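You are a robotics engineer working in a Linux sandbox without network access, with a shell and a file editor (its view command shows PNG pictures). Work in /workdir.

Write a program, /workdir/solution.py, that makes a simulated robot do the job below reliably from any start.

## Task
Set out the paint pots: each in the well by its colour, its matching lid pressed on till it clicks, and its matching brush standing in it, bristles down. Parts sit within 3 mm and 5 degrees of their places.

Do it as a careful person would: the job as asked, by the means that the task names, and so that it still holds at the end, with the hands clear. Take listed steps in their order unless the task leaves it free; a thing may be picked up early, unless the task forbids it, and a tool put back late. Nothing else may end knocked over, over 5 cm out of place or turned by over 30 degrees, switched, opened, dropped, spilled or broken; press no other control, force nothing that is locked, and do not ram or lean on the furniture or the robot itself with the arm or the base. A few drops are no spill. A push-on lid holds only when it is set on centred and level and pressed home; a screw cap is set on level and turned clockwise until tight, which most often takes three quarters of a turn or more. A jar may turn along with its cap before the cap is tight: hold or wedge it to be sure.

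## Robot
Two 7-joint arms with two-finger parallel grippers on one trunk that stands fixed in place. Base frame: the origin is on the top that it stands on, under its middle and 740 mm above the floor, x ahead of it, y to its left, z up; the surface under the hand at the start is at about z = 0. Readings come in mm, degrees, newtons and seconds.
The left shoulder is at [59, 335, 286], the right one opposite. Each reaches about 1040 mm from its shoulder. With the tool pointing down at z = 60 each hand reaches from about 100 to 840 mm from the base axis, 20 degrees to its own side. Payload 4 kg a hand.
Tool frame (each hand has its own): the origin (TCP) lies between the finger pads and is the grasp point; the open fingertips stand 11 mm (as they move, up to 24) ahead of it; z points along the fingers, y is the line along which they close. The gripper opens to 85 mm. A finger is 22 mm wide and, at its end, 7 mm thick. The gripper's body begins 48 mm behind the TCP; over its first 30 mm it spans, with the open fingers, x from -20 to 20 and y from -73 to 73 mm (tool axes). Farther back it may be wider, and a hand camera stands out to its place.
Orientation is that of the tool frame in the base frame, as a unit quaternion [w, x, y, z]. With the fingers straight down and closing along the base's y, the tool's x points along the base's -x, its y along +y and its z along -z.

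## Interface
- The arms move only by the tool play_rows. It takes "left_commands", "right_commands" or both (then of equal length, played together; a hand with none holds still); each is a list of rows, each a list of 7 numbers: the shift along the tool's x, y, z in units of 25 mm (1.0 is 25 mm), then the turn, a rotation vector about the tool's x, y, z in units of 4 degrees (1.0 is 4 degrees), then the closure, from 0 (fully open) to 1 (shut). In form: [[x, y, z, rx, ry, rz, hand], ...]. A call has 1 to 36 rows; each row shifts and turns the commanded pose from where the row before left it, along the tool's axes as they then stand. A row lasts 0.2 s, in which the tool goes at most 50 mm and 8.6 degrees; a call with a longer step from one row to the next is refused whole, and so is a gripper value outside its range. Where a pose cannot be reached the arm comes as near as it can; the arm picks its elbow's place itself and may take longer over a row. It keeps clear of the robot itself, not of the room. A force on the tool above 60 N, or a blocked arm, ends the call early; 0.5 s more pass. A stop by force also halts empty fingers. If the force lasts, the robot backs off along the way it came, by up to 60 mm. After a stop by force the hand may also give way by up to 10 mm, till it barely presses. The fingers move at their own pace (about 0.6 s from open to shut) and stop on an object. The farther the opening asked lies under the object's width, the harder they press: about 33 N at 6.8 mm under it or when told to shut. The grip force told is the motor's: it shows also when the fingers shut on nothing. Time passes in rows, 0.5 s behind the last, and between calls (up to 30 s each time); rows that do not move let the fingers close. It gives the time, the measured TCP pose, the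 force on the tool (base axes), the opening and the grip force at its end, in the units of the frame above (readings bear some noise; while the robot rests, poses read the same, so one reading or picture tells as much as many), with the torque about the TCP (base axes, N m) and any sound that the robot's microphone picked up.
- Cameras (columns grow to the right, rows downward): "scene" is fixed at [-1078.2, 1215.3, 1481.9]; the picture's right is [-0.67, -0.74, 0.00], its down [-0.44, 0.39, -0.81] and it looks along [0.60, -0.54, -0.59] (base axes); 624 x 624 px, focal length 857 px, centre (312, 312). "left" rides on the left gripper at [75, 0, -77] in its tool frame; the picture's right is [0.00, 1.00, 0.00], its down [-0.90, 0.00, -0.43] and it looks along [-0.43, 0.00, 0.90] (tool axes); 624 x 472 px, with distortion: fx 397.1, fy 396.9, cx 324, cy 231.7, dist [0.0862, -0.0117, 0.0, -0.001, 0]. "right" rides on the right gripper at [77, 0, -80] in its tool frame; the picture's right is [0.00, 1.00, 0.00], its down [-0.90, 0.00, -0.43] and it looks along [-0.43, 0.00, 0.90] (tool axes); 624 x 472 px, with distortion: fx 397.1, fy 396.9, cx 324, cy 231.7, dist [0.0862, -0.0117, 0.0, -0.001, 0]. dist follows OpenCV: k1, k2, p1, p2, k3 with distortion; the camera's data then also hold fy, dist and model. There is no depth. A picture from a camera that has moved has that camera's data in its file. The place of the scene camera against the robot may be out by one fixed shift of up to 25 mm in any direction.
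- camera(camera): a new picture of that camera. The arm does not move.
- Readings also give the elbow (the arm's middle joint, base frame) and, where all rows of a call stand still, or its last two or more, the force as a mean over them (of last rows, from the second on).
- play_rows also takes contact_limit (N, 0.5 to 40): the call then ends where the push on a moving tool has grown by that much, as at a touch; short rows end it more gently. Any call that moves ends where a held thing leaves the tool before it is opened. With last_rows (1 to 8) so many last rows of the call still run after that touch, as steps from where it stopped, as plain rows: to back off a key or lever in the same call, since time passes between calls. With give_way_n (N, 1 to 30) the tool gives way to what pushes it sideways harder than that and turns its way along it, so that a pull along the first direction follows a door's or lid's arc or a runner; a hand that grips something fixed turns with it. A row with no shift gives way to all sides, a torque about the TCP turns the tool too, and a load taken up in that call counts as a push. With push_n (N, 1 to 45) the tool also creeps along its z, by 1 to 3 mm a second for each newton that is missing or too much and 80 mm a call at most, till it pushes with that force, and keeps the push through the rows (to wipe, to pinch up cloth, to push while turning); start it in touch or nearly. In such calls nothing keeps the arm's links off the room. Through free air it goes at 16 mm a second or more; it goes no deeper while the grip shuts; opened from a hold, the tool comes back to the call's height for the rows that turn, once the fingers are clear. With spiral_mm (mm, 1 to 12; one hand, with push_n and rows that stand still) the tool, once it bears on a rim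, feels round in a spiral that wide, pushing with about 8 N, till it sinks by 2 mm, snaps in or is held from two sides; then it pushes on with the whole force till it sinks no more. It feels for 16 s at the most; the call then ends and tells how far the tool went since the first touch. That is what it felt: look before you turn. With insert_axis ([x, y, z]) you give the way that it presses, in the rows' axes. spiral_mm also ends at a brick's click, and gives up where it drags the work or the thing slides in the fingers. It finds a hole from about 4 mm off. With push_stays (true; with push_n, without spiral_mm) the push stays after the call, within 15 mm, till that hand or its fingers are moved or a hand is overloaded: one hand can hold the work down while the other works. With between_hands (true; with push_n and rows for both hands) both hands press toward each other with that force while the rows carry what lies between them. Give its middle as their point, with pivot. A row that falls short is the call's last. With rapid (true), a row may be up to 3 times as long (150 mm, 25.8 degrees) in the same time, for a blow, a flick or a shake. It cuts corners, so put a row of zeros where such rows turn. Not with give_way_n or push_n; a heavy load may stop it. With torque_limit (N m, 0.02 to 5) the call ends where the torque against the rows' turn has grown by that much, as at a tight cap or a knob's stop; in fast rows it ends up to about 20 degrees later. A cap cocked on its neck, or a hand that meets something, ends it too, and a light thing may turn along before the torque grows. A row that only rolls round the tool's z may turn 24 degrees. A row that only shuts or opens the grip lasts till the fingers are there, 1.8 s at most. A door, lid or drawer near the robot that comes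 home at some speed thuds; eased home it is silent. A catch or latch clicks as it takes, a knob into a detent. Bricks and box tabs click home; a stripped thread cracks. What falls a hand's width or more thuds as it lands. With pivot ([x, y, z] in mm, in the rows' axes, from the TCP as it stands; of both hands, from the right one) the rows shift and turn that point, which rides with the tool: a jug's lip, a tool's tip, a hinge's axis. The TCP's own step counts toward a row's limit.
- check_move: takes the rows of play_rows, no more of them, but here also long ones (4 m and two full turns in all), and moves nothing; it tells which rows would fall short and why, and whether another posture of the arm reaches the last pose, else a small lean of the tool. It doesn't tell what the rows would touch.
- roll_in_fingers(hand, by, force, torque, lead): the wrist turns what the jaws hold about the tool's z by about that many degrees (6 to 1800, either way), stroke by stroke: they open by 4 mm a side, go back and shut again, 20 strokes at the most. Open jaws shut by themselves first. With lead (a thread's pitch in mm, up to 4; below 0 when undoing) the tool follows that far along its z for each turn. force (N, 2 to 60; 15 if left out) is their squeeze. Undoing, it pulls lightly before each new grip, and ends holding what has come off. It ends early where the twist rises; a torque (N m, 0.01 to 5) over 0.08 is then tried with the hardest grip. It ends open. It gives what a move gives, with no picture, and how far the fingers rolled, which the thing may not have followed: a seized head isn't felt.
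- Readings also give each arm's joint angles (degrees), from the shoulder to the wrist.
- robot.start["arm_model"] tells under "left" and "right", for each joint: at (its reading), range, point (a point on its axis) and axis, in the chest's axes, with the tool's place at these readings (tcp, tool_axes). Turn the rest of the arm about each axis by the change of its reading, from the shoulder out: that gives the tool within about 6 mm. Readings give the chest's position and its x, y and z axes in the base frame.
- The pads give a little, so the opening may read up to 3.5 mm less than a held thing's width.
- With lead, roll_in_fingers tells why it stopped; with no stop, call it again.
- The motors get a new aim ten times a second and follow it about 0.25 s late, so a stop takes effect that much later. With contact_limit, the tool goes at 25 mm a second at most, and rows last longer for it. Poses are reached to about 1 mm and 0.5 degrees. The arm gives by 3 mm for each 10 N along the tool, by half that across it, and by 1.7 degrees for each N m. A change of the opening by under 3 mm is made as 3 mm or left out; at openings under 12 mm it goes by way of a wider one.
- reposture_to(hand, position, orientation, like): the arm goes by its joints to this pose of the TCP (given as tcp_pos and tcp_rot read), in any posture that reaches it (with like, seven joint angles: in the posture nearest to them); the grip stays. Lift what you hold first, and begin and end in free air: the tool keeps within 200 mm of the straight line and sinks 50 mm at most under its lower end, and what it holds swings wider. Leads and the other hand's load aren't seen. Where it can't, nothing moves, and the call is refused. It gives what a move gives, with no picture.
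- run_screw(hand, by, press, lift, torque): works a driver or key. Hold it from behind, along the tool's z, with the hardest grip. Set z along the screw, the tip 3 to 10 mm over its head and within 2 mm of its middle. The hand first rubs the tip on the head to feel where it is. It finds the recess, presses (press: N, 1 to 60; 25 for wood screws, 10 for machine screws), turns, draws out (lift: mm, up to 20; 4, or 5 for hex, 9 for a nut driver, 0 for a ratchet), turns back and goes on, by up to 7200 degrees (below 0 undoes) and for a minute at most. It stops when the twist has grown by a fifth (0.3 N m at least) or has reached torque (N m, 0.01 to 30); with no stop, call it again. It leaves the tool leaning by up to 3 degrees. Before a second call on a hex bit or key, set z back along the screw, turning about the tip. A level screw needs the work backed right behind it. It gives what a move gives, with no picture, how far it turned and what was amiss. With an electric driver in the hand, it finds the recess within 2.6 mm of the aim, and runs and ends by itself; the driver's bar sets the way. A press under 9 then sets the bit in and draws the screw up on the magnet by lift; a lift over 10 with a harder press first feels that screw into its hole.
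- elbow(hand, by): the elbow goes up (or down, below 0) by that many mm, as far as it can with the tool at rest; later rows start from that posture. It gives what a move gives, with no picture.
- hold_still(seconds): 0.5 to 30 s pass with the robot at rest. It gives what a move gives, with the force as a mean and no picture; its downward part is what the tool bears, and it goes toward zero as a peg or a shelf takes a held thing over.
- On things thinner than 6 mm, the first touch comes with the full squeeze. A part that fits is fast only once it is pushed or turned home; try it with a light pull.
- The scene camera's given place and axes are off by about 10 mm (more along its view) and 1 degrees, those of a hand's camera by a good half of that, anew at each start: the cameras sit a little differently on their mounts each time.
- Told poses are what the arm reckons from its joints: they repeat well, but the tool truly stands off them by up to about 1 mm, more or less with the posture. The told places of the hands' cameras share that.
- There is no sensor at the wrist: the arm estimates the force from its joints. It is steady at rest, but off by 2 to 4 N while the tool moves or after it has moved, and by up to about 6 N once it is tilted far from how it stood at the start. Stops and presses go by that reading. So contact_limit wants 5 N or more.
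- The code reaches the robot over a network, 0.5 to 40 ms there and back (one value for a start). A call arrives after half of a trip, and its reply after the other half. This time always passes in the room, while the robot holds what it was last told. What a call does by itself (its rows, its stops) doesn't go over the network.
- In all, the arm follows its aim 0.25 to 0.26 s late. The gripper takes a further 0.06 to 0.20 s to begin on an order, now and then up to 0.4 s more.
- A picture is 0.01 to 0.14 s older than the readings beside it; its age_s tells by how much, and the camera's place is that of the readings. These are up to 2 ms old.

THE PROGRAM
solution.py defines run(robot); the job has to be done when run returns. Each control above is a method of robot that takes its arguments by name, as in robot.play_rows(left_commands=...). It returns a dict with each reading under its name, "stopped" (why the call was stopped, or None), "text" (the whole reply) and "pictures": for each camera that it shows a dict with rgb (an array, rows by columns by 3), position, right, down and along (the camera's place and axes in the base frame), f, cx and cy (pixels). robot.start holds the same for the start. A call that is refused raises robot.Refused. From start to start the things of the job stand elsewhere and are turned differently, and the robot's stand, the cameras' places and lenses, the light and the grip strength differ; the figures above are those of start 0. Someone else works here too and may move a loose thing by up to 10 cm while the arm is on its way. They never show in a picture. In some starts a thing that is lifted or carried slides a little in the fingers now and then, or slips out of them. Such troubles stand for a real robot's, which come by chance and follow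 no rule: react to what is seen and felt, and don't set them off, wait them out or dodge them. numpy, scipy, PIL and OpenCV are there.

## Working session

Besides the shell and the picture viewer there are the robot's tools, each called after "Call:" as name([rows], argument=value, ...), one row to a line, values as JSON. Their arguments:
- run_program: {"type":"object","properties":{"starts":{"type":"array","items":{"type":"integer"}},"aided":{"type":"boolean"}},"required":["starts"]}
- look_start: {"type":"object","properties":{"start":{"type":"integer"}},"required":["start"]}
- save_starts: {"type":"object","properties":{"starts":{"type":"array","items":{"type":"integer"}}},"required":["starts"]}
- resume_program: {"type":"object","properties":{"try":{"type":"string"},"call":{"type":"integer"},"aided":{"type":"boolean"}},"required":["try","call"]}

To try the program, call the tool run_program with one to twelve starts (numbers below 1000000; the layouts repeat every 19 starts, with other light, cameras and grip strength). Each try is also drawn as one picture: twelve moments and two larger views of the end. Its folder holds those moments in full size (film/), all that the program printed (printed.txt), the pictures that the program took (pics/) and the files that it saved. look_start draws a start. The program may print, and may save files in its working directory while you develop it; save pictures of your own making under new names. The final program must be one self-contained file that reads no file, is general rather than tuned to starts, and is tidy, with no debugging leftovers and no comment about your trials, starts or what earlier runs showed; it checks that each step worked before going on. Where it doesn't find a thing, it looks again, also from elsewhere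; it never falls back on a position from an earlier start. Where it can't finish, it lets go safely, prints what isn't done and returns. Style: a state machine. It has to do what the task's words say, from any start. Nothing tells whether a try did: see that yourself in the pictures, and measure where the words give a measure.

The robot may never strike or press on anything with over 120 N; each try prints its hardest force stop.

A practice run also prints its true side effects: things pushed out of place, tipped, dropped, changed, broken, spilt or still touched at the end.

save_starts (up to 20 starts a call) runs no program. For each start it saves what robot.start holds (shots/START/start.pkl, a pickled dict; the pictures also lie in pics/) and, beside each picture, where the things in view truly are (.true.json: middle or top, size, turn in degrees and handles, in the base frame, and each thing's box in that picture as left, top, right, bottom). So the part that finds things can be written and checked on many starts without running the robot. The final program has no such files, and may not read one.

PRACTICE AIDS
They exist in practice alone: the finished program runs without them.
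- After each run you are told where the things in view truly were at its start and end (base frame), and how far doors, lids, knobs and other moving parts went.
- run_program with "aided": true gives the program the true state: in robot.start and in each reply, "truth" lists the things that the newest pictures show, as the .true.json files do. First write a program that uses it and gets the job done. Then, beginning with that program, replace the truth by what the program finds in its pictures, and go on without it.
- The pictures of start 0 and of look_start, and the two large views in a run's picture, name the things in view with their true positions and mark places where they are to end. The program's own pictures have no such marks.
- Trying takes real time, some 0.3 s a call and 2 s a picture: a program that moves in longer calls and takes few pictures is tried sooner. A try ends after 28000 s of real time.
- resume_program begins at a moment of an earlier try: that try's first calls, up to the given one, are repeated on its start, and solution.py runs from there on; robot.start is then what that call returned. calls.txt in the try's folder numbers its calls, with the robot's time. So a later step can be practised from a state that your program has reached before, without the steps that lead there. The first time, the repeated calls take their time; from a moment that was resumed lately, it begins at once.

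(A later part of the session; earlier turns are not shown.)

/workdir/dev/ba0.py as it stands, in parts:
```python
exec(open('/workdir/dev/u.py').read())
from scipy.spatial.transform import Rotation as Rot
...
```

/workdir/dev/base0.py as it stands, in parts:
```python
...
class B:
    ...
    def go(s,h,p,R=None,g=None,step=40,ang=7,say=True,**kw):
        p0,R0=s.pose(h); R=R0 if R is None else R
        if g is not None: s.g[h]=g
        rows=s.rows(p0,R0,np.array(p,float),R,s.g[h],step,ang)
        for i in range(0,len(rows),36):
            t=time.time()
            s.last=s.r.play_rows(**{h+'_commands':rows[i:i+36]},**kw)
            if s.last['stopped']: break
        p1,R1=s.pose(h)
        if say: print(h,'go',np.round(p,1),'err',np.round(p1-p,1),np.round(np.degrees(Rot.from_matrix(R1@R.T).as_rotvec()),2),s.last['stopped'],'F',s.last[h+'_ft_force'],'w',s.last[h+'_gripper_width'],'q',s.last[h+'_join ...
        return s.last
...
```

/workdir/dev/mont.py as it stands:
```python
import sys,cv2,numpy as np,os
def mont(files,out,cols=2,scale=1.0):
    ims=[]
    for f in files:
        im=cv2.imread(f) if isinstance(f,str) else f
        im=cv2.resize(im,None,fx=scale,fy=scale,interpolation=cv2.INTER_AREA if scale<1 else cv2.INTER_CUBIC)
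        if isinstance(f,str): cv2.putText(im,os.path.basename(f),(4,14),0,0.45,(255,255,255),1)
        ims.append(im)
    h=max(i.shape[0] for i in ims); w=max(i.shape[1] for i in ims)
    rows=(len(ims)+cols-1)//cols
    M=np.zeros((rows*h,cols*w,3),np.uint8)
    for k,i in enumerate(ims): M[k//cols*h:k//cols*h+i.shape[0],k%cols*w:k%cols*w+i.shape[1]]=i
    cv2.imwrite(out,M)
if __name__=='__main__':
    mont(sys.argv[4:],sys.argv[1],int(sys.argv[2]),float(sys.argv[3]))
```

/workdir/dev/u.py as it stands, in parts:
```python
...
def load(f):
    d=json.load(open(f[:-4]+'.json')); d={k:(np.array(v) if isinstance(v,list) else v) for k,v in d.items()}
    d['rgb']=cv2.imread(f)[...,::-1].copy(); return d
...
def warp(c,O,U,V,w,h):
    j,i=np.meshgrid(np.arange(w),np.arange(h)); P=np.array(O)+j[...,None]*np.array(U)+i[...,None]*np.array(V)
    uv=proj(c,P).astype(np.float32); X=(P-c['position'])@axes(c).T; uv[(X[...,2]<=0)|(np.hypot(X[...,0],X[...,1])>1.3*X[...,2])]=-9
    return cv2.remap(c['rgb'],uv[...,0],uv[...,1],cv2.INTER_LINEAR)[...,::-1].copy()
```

View /workdir/v/a.png

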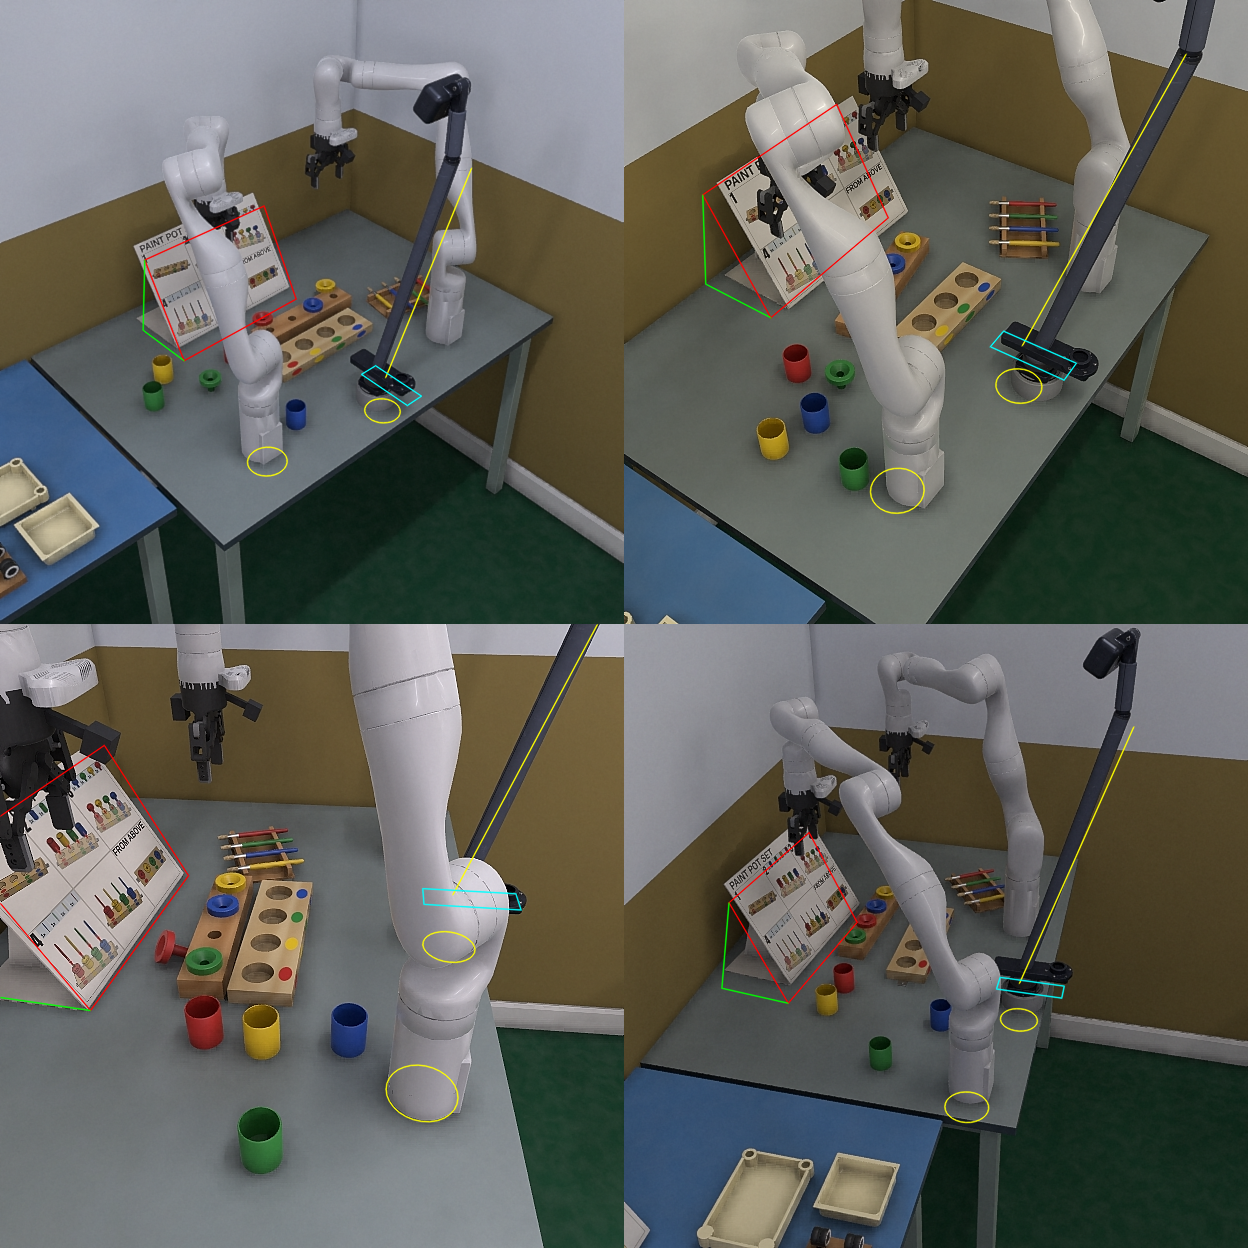

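```bash
cd /workdir
cat > dev/s1_base.py <<'EOF'
"""Set out the paint pots: pots into their wells, lids pressed on, brushes stood in them.

The hand cameras are calibrated on the tray and map the table.  Each part is then found, picked
with a grasp that is planned together with its placement, measured in the fingers, placed and
checked.  The state machine that does this is the class Job at the end of the file.
Lengths are in mm and angles in degrees, in the robot's base frame.
"""
from dataclasses import dataclass, field, replace

import cv2
import numpy as np
from scipy.optimize import least_squares
from scipy.spatial.transform import Rotation

HANDS = ("left", "right")
COLOURS = ("red", "yellow", "green", "blue")
UP = np.array([0.0, 0.0, 1.0])

# ---------------------------------------------------------------- dimensions of the paint set

TRAY_TOP, WELL_FLOOR, WELL_RADIUS, WELL_PITCH = 28.0, 8.0, 25.4, 80.0
TRAY_NEAR, TRAY_FAR, TRAY_HALF = -60.0, 40.0, 165.0     # the tray's sides, from the row of wells
DOT_OFFSET, DOT_SIZE = -44.0, (10.5, 17.0)              # the colour spot beside each well
BLOCK_SIZE = (70.0, 320.0, 38.0)
REST_SIZE, REST_PLATE, REST_RAIL = (110.0, 200.0, 26.0), 6.0, 45.0
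LEAFLET_HALF, LEAFLET_HIGH, LEAFLET_LEAN, LEAFLET_DEEP = 210.0, 265.0, 125.0, 195.0

# Every part is turned about one axis, which points up when the part is in its place.  It is
# given as cylinders (from, to, radius) along that axis, measured from the part's middle.
SHAPE = {
    "pot": [(-30.0, 30.0, 25.0)],
    "lid": [(9.5, 22.5, 28.3), (-22.5, 9.5, 8.8)],
    "brush": [(-80.0, 80.0, 5.5)],
}
WIDTH = {"pot": 50.0, "lid": 56.6, "brush": 11.0}
HOME_HEIGHT = {"pot": WELL_FLOOR + 30.0, "lid": WELL_FLOOR + 42.5, "brush": WELL_FLOOR + 82.0}


# ---------------------------------------------------------------- geometry

def unit(v):
    return v / np.maximum(np.linalg.norm(v, axis=-1, keepdims=True), 1e-9)


def turn(axis, degrees):
    """Rotation matrices about an axis; both arguments may be arrays."""
    vector = np.asarray(axis, float) * np.radians(np.asarray(degrees, float))[..., None]
    return Rotation.from_rotvec(vector.reshape(-1, 3)).as_matrix().reshape(vector.shape[:-1] + (3, 3))


def apply(matrix, vector):
    return np.einsum("...ij,...j->...i", matrix, vector)


def angle(a, b):
    return np.degrees(np.arccos(np.clip(np.sum(unit(a) * unit(b), axis=-1), -1, 1)))


def across(axis):
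    """Two unit vectors square to an axis, the first one level."""
    level = np.cross(UP, axis)
    level = unit(level) if np.linalg.norm(level) > 1e-3 else np.array([0.0, 1.0, 0.0])
    return level, np.cross(axis, level)


def swing(a, b):
    """The least rotation that takes direction a to direction b."""
    normal = np.cross(a, b)
    return turn(unit(normal) if np.linalg.norm(normal) > 1e-9 else across(a)[0], angle(a, b))


def tool_axes(yaw, tilt=0.0):
    """Tool axes with level jaws.  At yaw 0 the camera is on the robot's side; tilt lifts it."""
    return turn(UP, yaw) @ turn([0, 1, 0], tilt) @ np.diag([-1.0, 1.0, -1.0])


def grid(*values):
    """All combinations of the values, one flat array for each."""
    return [g.ravel() for g in np.meshgrid(*values, indexing="ij")]


@dataclass
class Pose:
    """Where a part is: its middle and the direction of its axis."""
    centre: np.ndarray
    axis: np.ndarray

    def at(self, along):
        return self.centre + along * self.axis

    def tilt(self):
        return angle(self.axis, UP)

    def seen_from(self, position, axes):
        return Pose(axes.T @ (self.centre - position), axes.T @ self.axis)

    def carried_to(self, position, axes):
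        return Pose(position + axes @ self.centre, axes @ self.axis)


def on_table(place, points):
    """Points given in the frame of a thing that stands at place = (x, y, yaw)."""
    return np.asarray(points, float) @ turn(UP, place[2]).T + [place[0], place[1], 0.0]


class Box:
    def __init__(self, place, low, high):
        low, high = np.array(low, float), np.array(high, float)
        self.axes, self.half = turn(UP, place[2]), (high - low) / 2
        self.centre = on_table(place, (low + high) / 2)
        self.extent = np.abs(self.axes) @ self.half

    def distance(self, points):
        over = np.abs((points - self.centre) @ self.axes) - self.half
        return np.linalg.norm(np.maximum(over, 0), axis=-1) + np.minimum(over.max(axis=-1), 0)


class Wedge(Box):
    """The leaflet: a box cut off by the leaning front sheet, whose foot is at the place."""

    def __init__(self, place):
        super().__init__(place, (0, -LEAFLET_HALF, 0), (LEAFLET_DEEP, LEAFLET_HALF, LEAFLET_HIGH))
        self.foot = on_table(place, (0, 0, 0))
        self.normal = self.axes @ unit(np.array([-LEAFLET_HIGH, 0, LEAFLET_LEAN]))

    def distance(self, points):
        return np.maximum(super().distance(points), (points - self.foot) @ self.normal)


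class Cylinder:
    def __init__(self, a, b, radius):
        a, b = np.array(a, float), np.array(b, float)
        self.centre, self.axis, self.radius = (a + b) / 2, unit(b - a), radius
        self.half = np.linalg.norm(b - a) / 2
        self.extent = np.abs(b - a) / 2 + radius

    def distance(self, points):
        offset = points - self.centre
        along = offset @ self.axis
        radial = np.sqrt(np.maximum(np.sum(offset * offset, axis=-1) - along * along, 0)) - self.radius
        axial = np.abs(along) - self.half
        return np.hypot(np.maximum(radial, 0), np.maximum(axial, 0)) + np.minimum(np.maximum(radial, axial), 0)


def part_solids(kind, pose):
    return [Cylinder(pose.at(a), pose.at(b), r) for a, b, r in SHAPE[kind]]


def part_points(kind, pose):
    """Points all over a part's surface."""
    u, v = across(pose.axis)
    points = []
    for a, b, r in SHAPE[kind]:
        s, t = grid(np.linspace(a, b, int((b - a) / 12) + 2), np.linspace(0, 2 * np.pi, int(r / 2) + 4, endpoint=False))
        points.append(pose.centre + np.outer(s, pose.axis) + r * (np.outer(np.cos(t), u) + np.outer(np.sin(t), v)))
    return np.vstack(points)


def distance_to(solids, points, reach=30.0):
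    """Distance from each point to the nearest solid, cut off at reach (which may be an array)."""
    flat = points.reshape(-1, 3)
    result = np.broadcast_to(reach, points.shape[:-1]).astype(float).ravel()
    for solid in solids:
        near = np.flatnonzero(np.abs(flat[:, 2] - solid.centre[2]) < solid.extent[2] + result)
        for k in (1, 0):
            near = near[np.abs(flat[near, k] - solid.centre[k]) < solid.extent[k] + result[near]]
        if len(near):
            result[near] = np.minimum(result[near], solid.distance(flat[near]))
    return result.reshape(points.shape[:-1])


@dataclass
class Scene:
    """What is known of the table.  Parts are keyed by (kind, colour)."""
    tray: np.ndarray = None
    block: np.ndarray = None
    rest: np.ndarray = None
    leaflet: np.ndarray = None
    right_edge: float = -480.0
    far_edge: float = 720.0
    wells: dict = field(default_factory=dict)       # colour -> offset along the row
    parts: dict = field(default_factory=dict)

    def well(self, colour, height):
        return on_table(self.tray, (0, self.wells[colour], height))

    def home(self, key):
        return Pose(self.well(key[1], HOME_HEIGHT[key[0]]), UP)

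    def furniture(self):
        """The solids on the table that are not parts."""
        solids = []
        if self.tray is not None:
            solids.append(Box(self.tray, (TRAY_NEAR, -TRAY_HALF, 0), (TRAY_FAR, TRAY_HALF, TRAY_TOP)))
            solids.append(Box(self.tray, (-22, -TRAY_HALF - 20, 0), (2, TRAY_HALF + 20, 6)))
        if self.block is not None:
            x, y, z = BLOCK_SIZE
            solids.append(Box(self.block, (-x / 2, -y / 2, 0), (x / 2, y / 2, z)))
        if self.rest is not None:
            x, y, z = REST_SIZE
            solids.append(Box(self.rest, (-x / 2, -y / 2, 0), (x / 2, y / 2, REST_PLATE)))
            solids += [Box(self.rest, (s - 5, -y / 2, 0), (s + 5, y / 2, z)) for s in (-REST_RAIL, REST_RAIL)]
        if self.leaflet is not None:
            solids.append(Wedge(self.leaflet))
        return solids

    def things(self, without=()):
        solids = self.furniture()
        for key, pose in self.parts.items():
            if key not in without:
                solids += part_solids(key[0], pose)
        return solids

    def room(self):
        """The table top, the walls at two of its edges, and the robot's mast."""
        origin, far = (0, 0, 0), 3000
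        return [Box(origin, (-far, -far, -far), (far, far, 0)),
                Box(origin, (-far, -far, 0), (far, self.right_edge, far)),
                Box(origin, (self.far_edge, -far, 0), (far, far, far)),
                Cylinder((0, 0, 0), (0, 0, 100), 52), Box(origin, (-105, -35, 60), (65, 35, 115)),
                Cylinder((0, 0, 100), (-190, 0, 760), 28), Box(origin, (-260, -90, 720), (-40, 90, 1100))]

EOF
cat > dev/s2_arm.py <<'EOF'

# ---------------------------------------------------------------- the arms and their reach

FULL_OPENING = 85.0
CAMERA_PLACE = np.array([76.0, 0.0, -78.0])             # in the tool's axes
EASY_ANGLES = np.array([135.0, 100.0, 135.0, 135.0, 135.0, 96.0, 135.0])
STOWED = np.array([0.0, -22.0, 0.0, 75.0, 0.0, 85.0, 90.0])
SOFT_GAP = 12.0                                         # clearance beyond which more is no better


def fingertip(opening):
    """How far the fingertips stand ahead of the TCP."""
    return 24.2 - 13.2 * ((opening - 8.0) / 77.0) ** 2


def hand_spheres(opening):
    """The hand and wrist as spheres (x, y, z, radius) in the tool's axes, safety margins included."""
    tip, y = fingertip(opening), opening / 2
    spheres = []
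    for side in (-1, 1):
        spheres += [(x, side * (y + t), tip - z, 1.2) for x in (-11, 0, 11) for t in (0, 7) for z in (0, 7, 15, 25, 36)]
        spheres += [(x, side * (y + 13), tip - z, 1.5) for x in (-7, 7) for z in (7, 20, 34)]
        knuckle, link = np.array([y + 21, tip - 50]), np.array([57.0, -64 - 0.28 * opening])
        for x in (-8, 8):
            spheres.append((x, side * (y + 9), tip - 46, 10))
            spheres += [(x, side * a, b, 14) for a, b in np.linspace(knuckle, link, 4)]
        spheres += [(0, side * 20, -68, 23), (0, side * 22, -90, 24), (-42, side * 8, -96, 19), (-42, side * 8, -110, 19)]
        spheres += [(64, side * 11, -151, 22), (64, side * 33, -151, 22)]
    spheres += [(0, 0, -68, 23), (80, 0, -98, 25), (73, 0, -83, 15), (52, 0, -116, 14)]
    spheres += [(0, 0, z, 45) for z in (-128, -155)] + [(0, 0, z, 52) for z in (-190, -230, -270, -315)]
    return np.array(spheres, float)


class Arm:
    """One arm's kinematics, taken from the robot's own model of it."""

    def __init__(self, start, hand):
        model, chest = start["arm_model"][hand], np.array(start["chest axes"]).T
        origin = np.array(start["chest position"])
        self.side = 1.0 if hand == "left" else -1.0
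        self.zero, self.limits = np.array(model["at"]), np.array(model["range"])
        self.points = np.array(model["point"]) @ chest.T + origin
        self.joint_axes = unit(np.array(model["axis"]) @ chest.T)
        self.tcp, self.tool = chest @ model["tcp"] + origin, chest @ np.array(model["tool_axes"]).T
        tcp, self.upright_tool, points, axes = (a[0] for a in self.forward(np.zeros((1, 7))))
        self.signs = np.sign(axes.sum(axis=1))
        self.shoulder = np.array([*points[0, :2], points[1, 2]])
        self.upper, self.fore, self.last = np.diff([points[1, 2], points[3, 2], points[5, 2], tcp[2]])
        self.column = Cylinder(self.shoulder * [1, 1, 0], self.shoulder + 50 * UP, 52)

    def forward(self, angles):
        """TCP, tool axes, joint points and joint axes for each row of joint angles."""
        rotation, shift = np.tile(np.eye(3), (len(angles), 1, 1)), np.zeros((len(angles), 3))
        points, axes = [], []
        for k in range(7):
            points.append(rotation @ self.points[k] + shift)
            axes.append(rotation @ self.joint_axes[k])
            rotation = rotation @ turn(self.joint_axes[k], angles[:, k] - self.zero[k])
            shift = points[-1] - rotation @ self.points[k]
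        return rotation @ self.tcp + shift, rotation @ self.tool, np.stack(points, 1), np.stack(axes, 1)

    def inverse(self, position, axes, swivel, flip):
        """Joint angles (nan if out of reach) with the elbow swung by swivel and the wrist flipped or not."""
        def euler(m, other):
            a, b, c = np.degrees([np.arctan2(m[:, 1, 2], m[:, 0, 2]), np.arccos(np.clip(m[:, 2, 2], -1, 1)),
                                  np.arctan2(m[:, 2, 1], -m[:, 2, 0])])
            other = np.abs(c) > 90 if other is None else other
            return (a + 180 * other + 180) % 360 - 180, np.where(other, -b, b), (c + 180 * other + 180) % 360 - 180

        line = position - self.last * axes[:, :, 2] - self.shoulder
        span, direction = np.linalg.norm(line, axis=1), unit(line)
        cosine = (span ** 2 - self.upper ** 2 - self.fore ** 2) / (2 * self.upper * self.fore)
        bend = np.degrees(np.arccos(np.clip(cosine, -1, 1)))
        out = apply(turn(direction, swivel), unit(UP - direction * direction[:, 2:]))
        along = (self.upper ** 2 - self.fore ** 2 + span ** 2) / (2 * span)
        z = unit(along[:, None] * direction + np.sqrt(np.maximum(self.upper ** 2 - along ** 2, 1))[:, None] * out)
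        y = unit(np.cross(z, direction))
        upper = np.stack([np.cross(y, z), y, z], axis=2)
        wrist = (upper @ turn([0, 1, 0], bend)).transpose(0, 2, 1) @ axes @ self.upright_tool.T
        angles = np.stack([*euler(upper, None), bend, *euler(wrist, flip)], axis=1) * self.signs
        angles[np.abs(cosine) > 1] = np.nan
        return angles

    def follow(self, angles, position, axes):
        """The joint angles for nearby poses, reached with the least motion as the robot does it."""
        for _ in range(4):
            tcp, tool, points, joint_axes = self.forward(angles)
            error = np.hstack([(position - tcp) / 300, Rotation.from_matrix(axes @ tool.transpose(0, 2, 1)).as_rotvec()])
            rate = np.concatenate([np.cross(joint_axes, tcp[:, None] - points) / 300, joint_axes], axis=2)
            normal = rate.transpose(0, 2, 1) @ rate + 1e-4 * np.eye(6)
            angles = angles + np.degrees(apply(rate, np.linalg.solve(normal, error[..., None])[..., 0]))
        return angles

    def strain(self, angles):
        """The cost of a posture: it grows near joint limits and singular postures."""
        spare = np.minimum(angles - self.limits[:, 0], self.limits[:, 1] - angles)
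        cost = np.sum((np.maximum(np.abs(angles) - EASY_ANGLES, 0) / (self.limits[:, 1] - EASY_ANGLES)) ** 2, axis=1) * 4
        cost += (np.maximum(30 - np.abs(angles[:, 5]), 0) / 12) ** 2 + (np.maximum(35 - angles[:, 3], 0) / 12) ** 2
        cost += 0.5 * (angles[:, 5] < 0) + np.abs(angles[:, 2]) / 100
        return np.where(np.all(spare > [6, 6, 6, 2, 6, 4, 6], axis=1), cost, np.inf)

    def solids(self, angles):
        """The arm as an obstacle for the other one."""
        tcp, tool, points, _ = (a[0] for a in self.forward(angles[None]))
        links = [(self.shoulder, points[3], 65), (points[3], points[5], 60), (points[5], tcp + 25 * tool[:, 2], 95)]
        return [self.column] + [Cylinder(a - 45 * unit(b - a), b + 45 * unit(b - a), r) for a, b, r in links]

    def clearance(self, angles, spheres, solids, position=None, axes=None):
        """The least gap to the solids, and to the arm itself, in each posture (up to SOFT_GAP)."""
        tcp, tool, points, _ = self.forward(angles)
        if position is not None:
            tcp, tool = position, axes
        centres, radii = tcp[:, None] + spheres[:, :3] @ tool.transpose(0, 2, 1), spheres[:, 3]
        gap = (distance_to(solids + [self.column], centres, radii + SOFT_GAP) - radii).min(axis=1)
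        shoulder, elbow, wrist = self.shoulder, points[:, 3, None], points[:, 5, None]
        share = np.linspace(0.15, 1, 7)[:, None]
        links = np.concatenate([shoulder + share * (elbow - shoulder), elbow + share[:-1] * (wrist - elbow)], axis=1)
        thick = np.array([68.0] * 5 + [78.0] * 3 + [64.0] * 5)
        gap = np.minimum(gap, (distance_to(solids, links, thick + SOFT_GAP) - thick).min(axis=1))
        offset, direction = centres - shoulder, unit(elbow - shoulder)
        along = np.clip(np.sum(offset * direction, axis=2), 0, self.upper)
        return np.minimum(gap, (np.linalg.norm(offset - along[..., None] * direction, axis=2) - radii - 55).min(axis=1))

    def postures(self, position, axes, spheres, solids):
        """The best posture for each pose, and its cost (infinite where there is none)."""
        count = len(position)
        best, cost = np.zeros((count, 7)), np.full(count, np.inf)
        for swivel in (0.0, -18.0, 18.0, -36.0, 36.0):
            for flip in (False, True):
                todo = np.flatnonzero(cost > abs(swivel) / 20 + 0.5 * flip)
                if not len(todo):
                    continue
                angles = self.inverse(position[todo], axes[todo], np.full(len(todo), swivel), flip)
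                trial = self.strain(np.nan_to_num(angles, nan=999.0)) + abs(swivel) / 30
                keep = trial < cost[todo]
                todo, angles, trial = todo[keep], angles[keep], trial[keep]
                if len(todo):
                    trial += crowding(self.clearance(angles, spheres, solids, position[todo], axes[todo]))
                    keep = trial < cost[todo]
                    best[todo[keep]], cost[todo[keep]] = angles[keep], trial[keep]
        return best, cost


def crowding(gap):
    return np.where(gap < 0, np.inf, 1.5 * (1 - gap / SOFT_GAP) ** 2)


def hand_clearance(position, axes, spheres, solids):
    centres, radii = position[:, None] + spheres[:, :3] @ axes.transpose(0, 2, 1), spheres[:, 3]
    return (distance_to(solids, centres, radii + SOFT_GAP) - radii).min(axis=1)

EOF
cat > dev/truth.py <<'EOF'
import json,pickle
TRAY_Y={}
def layout(s):
    th={}
    for ss in (s%19,s%19+19):
        for c in ['scene','left','right']:
            for t in json.load(open(f'/workdir/shots/{ss}/pics/000_{c}.true.json'))['things']: th[t['name']]=t
    return th
EOF
python3 - <<'EOF'
exec(open('/workdir/dev/u.py').read()); exec(open('/workdir/dev/truth.py').read())
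# rough tray places from the scene pictures, corrected with the true block place
ims=[]
for s in range(19):
    th=layout(s); b=th['lid block']['centre']
    best=None
    for ss in (s,s+19):
        c=pickle.load(open(f'shots/{ss}/start.pkl','rb'))['pictures']['scene']
        w=warp(c,[b[0]+60,b[1]+250,30],[0,-2,0],[-2,0,0],250,160)
        sc=(w[...,2].astype(int)-w[...,0]>40).sum()
        if best is None or sc>best[0]: best=(sc,w)
    w=best[1]
    for k in range(0,250,25): cv2.line(w,(k,0),(k,160 if k==125 else 4),(255,255,255))
    for k in range(5,160,25): cv2.line(w,(0,k),(250 if k==30 else 4,k),(255,255,255))
    cv2.putText(w,f'{s} {b[0]:.0f},{b[1]:.0f}',(3,155),0,.45,(255,255,255)); ims.append(w)
mont(ims,'v/a.png',5)
EOF
```

```text
(no output)
```

View /workdir/v/a.png

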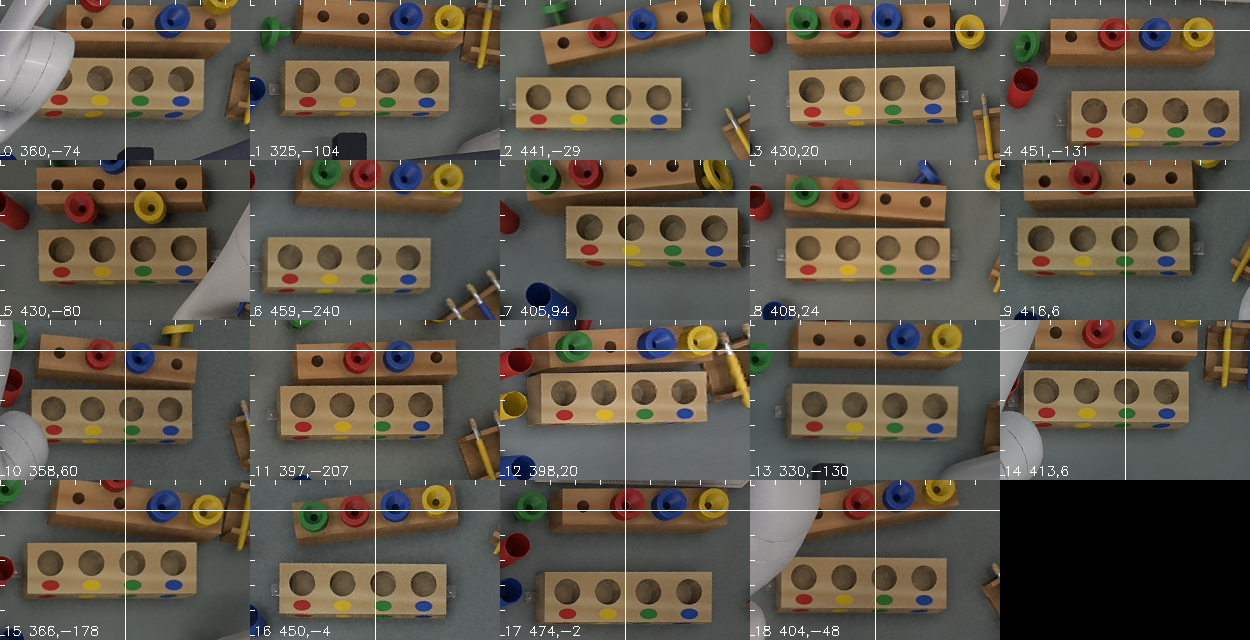

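```bash
cd /workdir; ls -la . dev; cat dev/s1_base.py
```

```text
.:
total 44
drwxr-xr-x  8 agent agent 4096 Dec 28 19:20 .
drwxr-xr-x 22 root  root  4096 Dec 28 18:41 ..
drwxr-xr-x  2 agent agent 4096 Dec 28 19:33 dev
drwxr-xr-x  2 agent agent 4096 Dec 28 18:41 pics
drwxr-xr-x  6 agent agent 4096 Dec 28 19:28 runs
drwxr-xr-x 41 agent agent 4096 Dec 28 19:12 shots
-rw-r--r--  1 agent agent 5083 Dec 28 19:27 solution.py
drwxr-xr-x  3 agent agent 4096 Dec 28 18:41 start0
drwxr-xr-x  2 agent agent 4096 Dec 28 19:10 v

dev:
total 84
drwxr-xr-x 2 agent agent 4096 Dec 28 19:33 .
drwxr-xr-x 8 agent agent 4096 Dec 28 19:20 ..
-rw-r--r-- 1 agent agent 2790 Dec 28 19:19 ba0.py
-rw-r--r-- 1 agent agent 2053 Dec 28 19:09 base0.py
-rw-r--r-- 1 agent agent 1274 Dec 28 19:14 kin0.py
-rw-r--r-- 1 agent agent 1890 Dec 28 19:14 kin1.py
-rw-r--r-- 1 agent agent  739 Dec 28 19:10 mont.py
-rw-r--r-- 1 agent agent 1165 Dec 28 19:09 p1.py
-rw-r--r-- 1 agent agent 1230 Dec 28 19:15 p2.py
-rw-r--r-- 1 agent agent 3305 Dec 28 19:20 p3.py
-rw-r--r-- 1 agent agent 1140 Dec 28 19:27 p4.py
-rw-r--r-- 1 agent agent 8922 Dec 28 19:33 s1_base.py
-rw-r--r-- 1 agent agent 9052 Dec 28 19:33 s2_arm.py
-rw-r--r-- 1 agent agent  309 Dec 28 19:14 t1.py
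-rw-r--r-- 1 agent agent 1154 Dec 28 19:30 t2.py
-rw-r--r-- 1 agent agent  252 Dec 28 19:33 truth.py
-rw-r--r-- 1 agent agent 1437 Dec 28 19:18 u.py
"""Set out the paint pots: pots into their wells, lids pressed on, brushes stood in them.

The hand cameras are calibrated on the tray and map the table.  Each part is then found, picked
with a grasp that is planned together with its placement, measured in the fingers, placed and
checked.  The state machine that does this is the class Job at the end of the file.
Lengths are in mm and angles in degrees, in the robot's base frame.
"""
from dataclasses import dataclass, field, replace

import cv2
import numpy as np
from scipy.optimize import least_squares
from scipy.spatial.transform import Rotation

HANDS = ("left", "right")
COLOURS = ("red", "yellow", "green", "blue")
UP = np.array([0.0, 0.0, 1.0])

# ---------------------------------------------------------------- dimensions of the paint set

TRAY_TOP, WELL_FLOOR, WELL_RADIUS, WELL_PITCH = 28.0, 8.0, 25.4, 80.0
TRAY_NEAR, TRAY_FAR, TRAY_HALF = -60.0, 40.0, 165.0     # the tray's sides, from the row of wells
DOT_OFFSET, DOT_SIZE = -44.0, (10.5, 17.0)              # the colour spot beside each well
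BLOCK_SIZE = (70.0, 320.0, 38.0)
REST_SIZE, REST_PLATE, REST_RAIL = (110.0, 200.0, 26.0), 6.0, 45.0
LEAFLET_HALF, LEAFLET_HIGH, LEAFLET_LEAN, LEAFLET_DEEP = 210.0, 265.0, 125.0, 195.0

# Every part is turned about one axis, which points up when the part is in its place.  It is
# given as cylinders (from, to, radius) along that axis, measured from the part's middle.
SHAPE = {
    "pot": [(-30.0, 30.0, 25.0)],
    "lid": [(9.5, 22.5, 28.3), (-22.5, 9.5, 8.8)],
    "brush": [(-80.0, 80.0, 5.5)],
}
WIDTH = {"pot": 50.0, "lid": 56.6, "brush": 11.0}
HOME_HEIGHT = {"pot": WELL_FLOOR + 30.0, "lid": WELL_FLOOR + 42.5, "brush": WELL_FLOOR + 82.0}


# ---------------------------------------------------------------- geometry

def unit(v):
    return v / np.maximum(np.linalg.norm(v, axis=-1, keepdims=True), 1e-9)


def turn(axis, degrees):
    """Rotation matrices about an axis; both arguments may be arrays."""
    vector = np.asarray(axis, float) * np.radians(np.asarray(degrees, float))[..., None]
    return Rotation.from_rotvec(vector.reshape(-1, 3)).as_matrix().reshape(vector.shape[:-1] + (3, 3))


def apply(matrix, vector):
    return np.einsum("...ij,...j->...i", matrix, vector)


def angle(a, b):
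    return np.degrees(np.arccos(np.clip(np.sum(unit(a) * unit(b), axis=-1), -1, 1)))


def across(axis):
    """Two unit vectors square to an axis, the first one level."""
    level = np.cross(UP, axis)
    level = unit(level) if np.linalg.norm(level) > 1e-3 else np.array([0.0, 1.0, 0.0])
    return level, np.cross(axis, level)


def swing(a, b):
    """The least rotation that takes direction a to direction b."""
    normal = np.cross(a, b)
    return turn(unit(normal) if np.linalg.norm(normal) > 1e-9 else across(a)[0], angle(a, b))


def tool_axes(yaw, tilt=0.0):
    """Tool axes with level jaws.  At yaw 0 the camera is on the robot's side; tilt lifts it."""
    return turn(UP, yaw) @ turn([0, 1, 0], tilt) @ np.diag([-1.0, 1.0, -1.0])


def grid(*values):
    """All combinations of the values, one flat array for each."""
    return [g.ravel() for g in np.meshgrid(*values, indexing="ij")]


@dataclass
class Pose:
    """Where a part is: its middle and the direction of its axis."""
    centre: np.ndarray
    axis: np.ndarray

    def at(self, along):
        return self.centre + along * self.axis

    def tilt(self):
        return angle(self.axis, UP)

    def seen_from(self, position, axes):
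        return Pose(axes.T @ (self.centre - position), axes.T @ self.axis)

    def carried_to(self, position, axes):
        return Pose(position + axes @ self.centre, axes @ self.axis)


def on_table(place, points):
    """Points given in the frame of a thing that stands at place = (x, y, yaw)."""
    return np.asarray(points, float) @ turn(UP, place[2]).T + [place[0], place[1], 0.0]


class Box:
    def __init__(self, place, low, high):
        low, high = np.array(low, float), np.array(high, float)
        self.axes, self.half = turn(UP, place[2]), (high - low) / 2
        self.centre = on_table(place, (low + high) / 2)
        self.extent = np.abs(self.axes) @ self.half

    def distance(self, points):
        over = np.abs((points - self.centre) @ self.axes) - self.half
        return np.linalg.norm(np.maximum(over, 0), axis=-1) + np.minimum(over.max(axis=-1), 0)


class Wedge(Box):
    """The leaflet: a box cut off by the leaning front sheet, whose foot is at the place."""

    def __init__(self, place):
        super().__init__(place, (0, -LEAFLET_HALF, 0), (LEAFLET_DEEP, LEAFLET_HALF, LEAFLET_HIGH))
        self.foot = on_table(place, (0, 0, 0))
        self.normal = self.axes @ unit(np.array([-LEAFLET_HIGH, 0, LEAFLET_LEAN]))

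    def distance(self, points):
        return np.maximum(super().distance(points), (points - self.foot) @ self.normal)


class Cylinder:
    def __init__(self, a, b, radius):
        a, b = np.array(a, float), np.array(b, float)
        self.centre, self.axis, self.radius = (a + b) / 2, unit(b - a), radius
        self.half = np.linalg.norm(b - a) / 2
        self.extent = np.abs(b - a) / 2 + radius

    def distance(self, points):
        offset = points - self.centre
        along = offset @ self.axis
        radial = np.sqrt(np.maximum(np.sum(offset * offset, axis=-1) - along * along, 0)) - self.radius
        axial = np.abs(along) - self.half
        return np.hypot(np.maximum(radial, 0), np.maximum(axial, 0)) + np.minimum(np.maximum(radial, axial), 0)


def part_solids(kind, pose):
    return [Cylinder(pose.at(a), pose.at(b), r) for a, b, r in SHAPE[kind]]


def part_points(kind, pose):
    """Points all over a part's surface."""
    u, v = across(pose.axis)
    points = []
    for a, b, r in SHAPE[kind]:
        s, t = grid(np.linspace(a, b, int((b - a) / 12) + 2), np.linspace(0, 2 * np.pi, int(r / 2) + 4, endpoint=False))
        points.append(pose.centre + np.outer(s, pose.axis) + r * (np.outer(np.cos(t), u) + np.outer(np.sin(t), v)))
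    return np.vstack(points)


def distance_to(solids, points, reach=30.0):
    """Distance from each point to the nearest solid, cut off at reach (which may be an array)."""
    flat = points.reshape(-1, 3)
    result = np.broadcast_to(reach, points.shape[:-1]).astype(float).ravel()
    for solid in solids:
        near = np.flatnonzero(np.abs(flat[:, 2] - solid.centre[2]) < solid.extent[2] + result)
        for k in (1, 0):
            near = near[np.abs(flat[near, k] - solid.centre[k]) < solid.extent[k] + result[near]]
        if len(near):
            result[near] = np.minimum(result[near], solid.distance(flat[near]))
    return result.reshape(points.shape[:-1])


@dataclass
class Scene:
    """What is known of the table.  Parts are keyed by (kind, colour)."""
    tray: np.ndarray = None
    block: np.ndarray = None
    rest: np.ndarray = None
    leaflet: np.ndarray = None
    right_edge: float = -480.0
    far_edge: float = 720.0
    wells: dict = field(default_factory=dict)       # colour -> offset along the row
    parts: dict = field(default_factory=dict)

    def well(self, colour, height):
        return on_table(self.tray, (0, self.wells[colour], height))

    def home(self, key):
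        return Pose(self.well(key[1], HOME_HEIGHT[key[0]]), UP)

    def furniture(self):
        """The solids on the table that are not parts."""
        solids = []
        if self.tray is not None:
            solids.append(Box(self.tray, (TRAY_NEAR, -TRAY_HALF, 0), (TRAY_FAR, TRAY_HALF, TRAY_TOP)))
            solids.append(Box(self.tray, (-22, -TRAY_HALF - 20, 0), (2, TRAY_HALF + 20, 6)))
        if self.block is not None:
            x, y, z = BLOCK_SIZE
            solids.append(Box(self.block, (-x / 2, -y / 2, 0), (x / 2, y / 2, z)))
        if self.rest is not None:
            x, y, z = REST_SIZE
            solids.append(Box(self.rest, (-x / 2, -y / 2, 0), (x / 2, y / 2, REST_PLATE)))
            solids += [Box(self.rest, (s - 5, -y / 2, 0), (s + 5, y / 2, z)) for s in (-REST_RAIL, REST_RAIL)]
        if self.leaflet is not None:
            solids.append(Wedge(self.leaflet))
        return solids

    def things(self, without=()):
        solids = self.furniture()
        for key, pose in self.parts.items():
            if key not in without:
                solids += part_solids(key[0], pose)
        return solids

    def room(self):
        """The table top, the walls at two of its edges, and the robot's mast."""
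        origin, far = (0, 0, 0), 3000
        return [Box(origin, (-far, -far, -far), (far, far, 0)),
                Box(origin, (-far, -far, 0), (far, self.right_edge, far)),
                Box(origin, (self.far_edge, -far, 0), (far, far, far)),
                Cylinder((0, 0, 0), (0, 0, 100), 52), Box(origin, (-105, -35, 60), (65, 35, 115)),
                Cylinder((0, 0, 100), (-190, 0, 760), 28), Box(origin, (-260, -90, 720), (-40, 90, 1100))]
```

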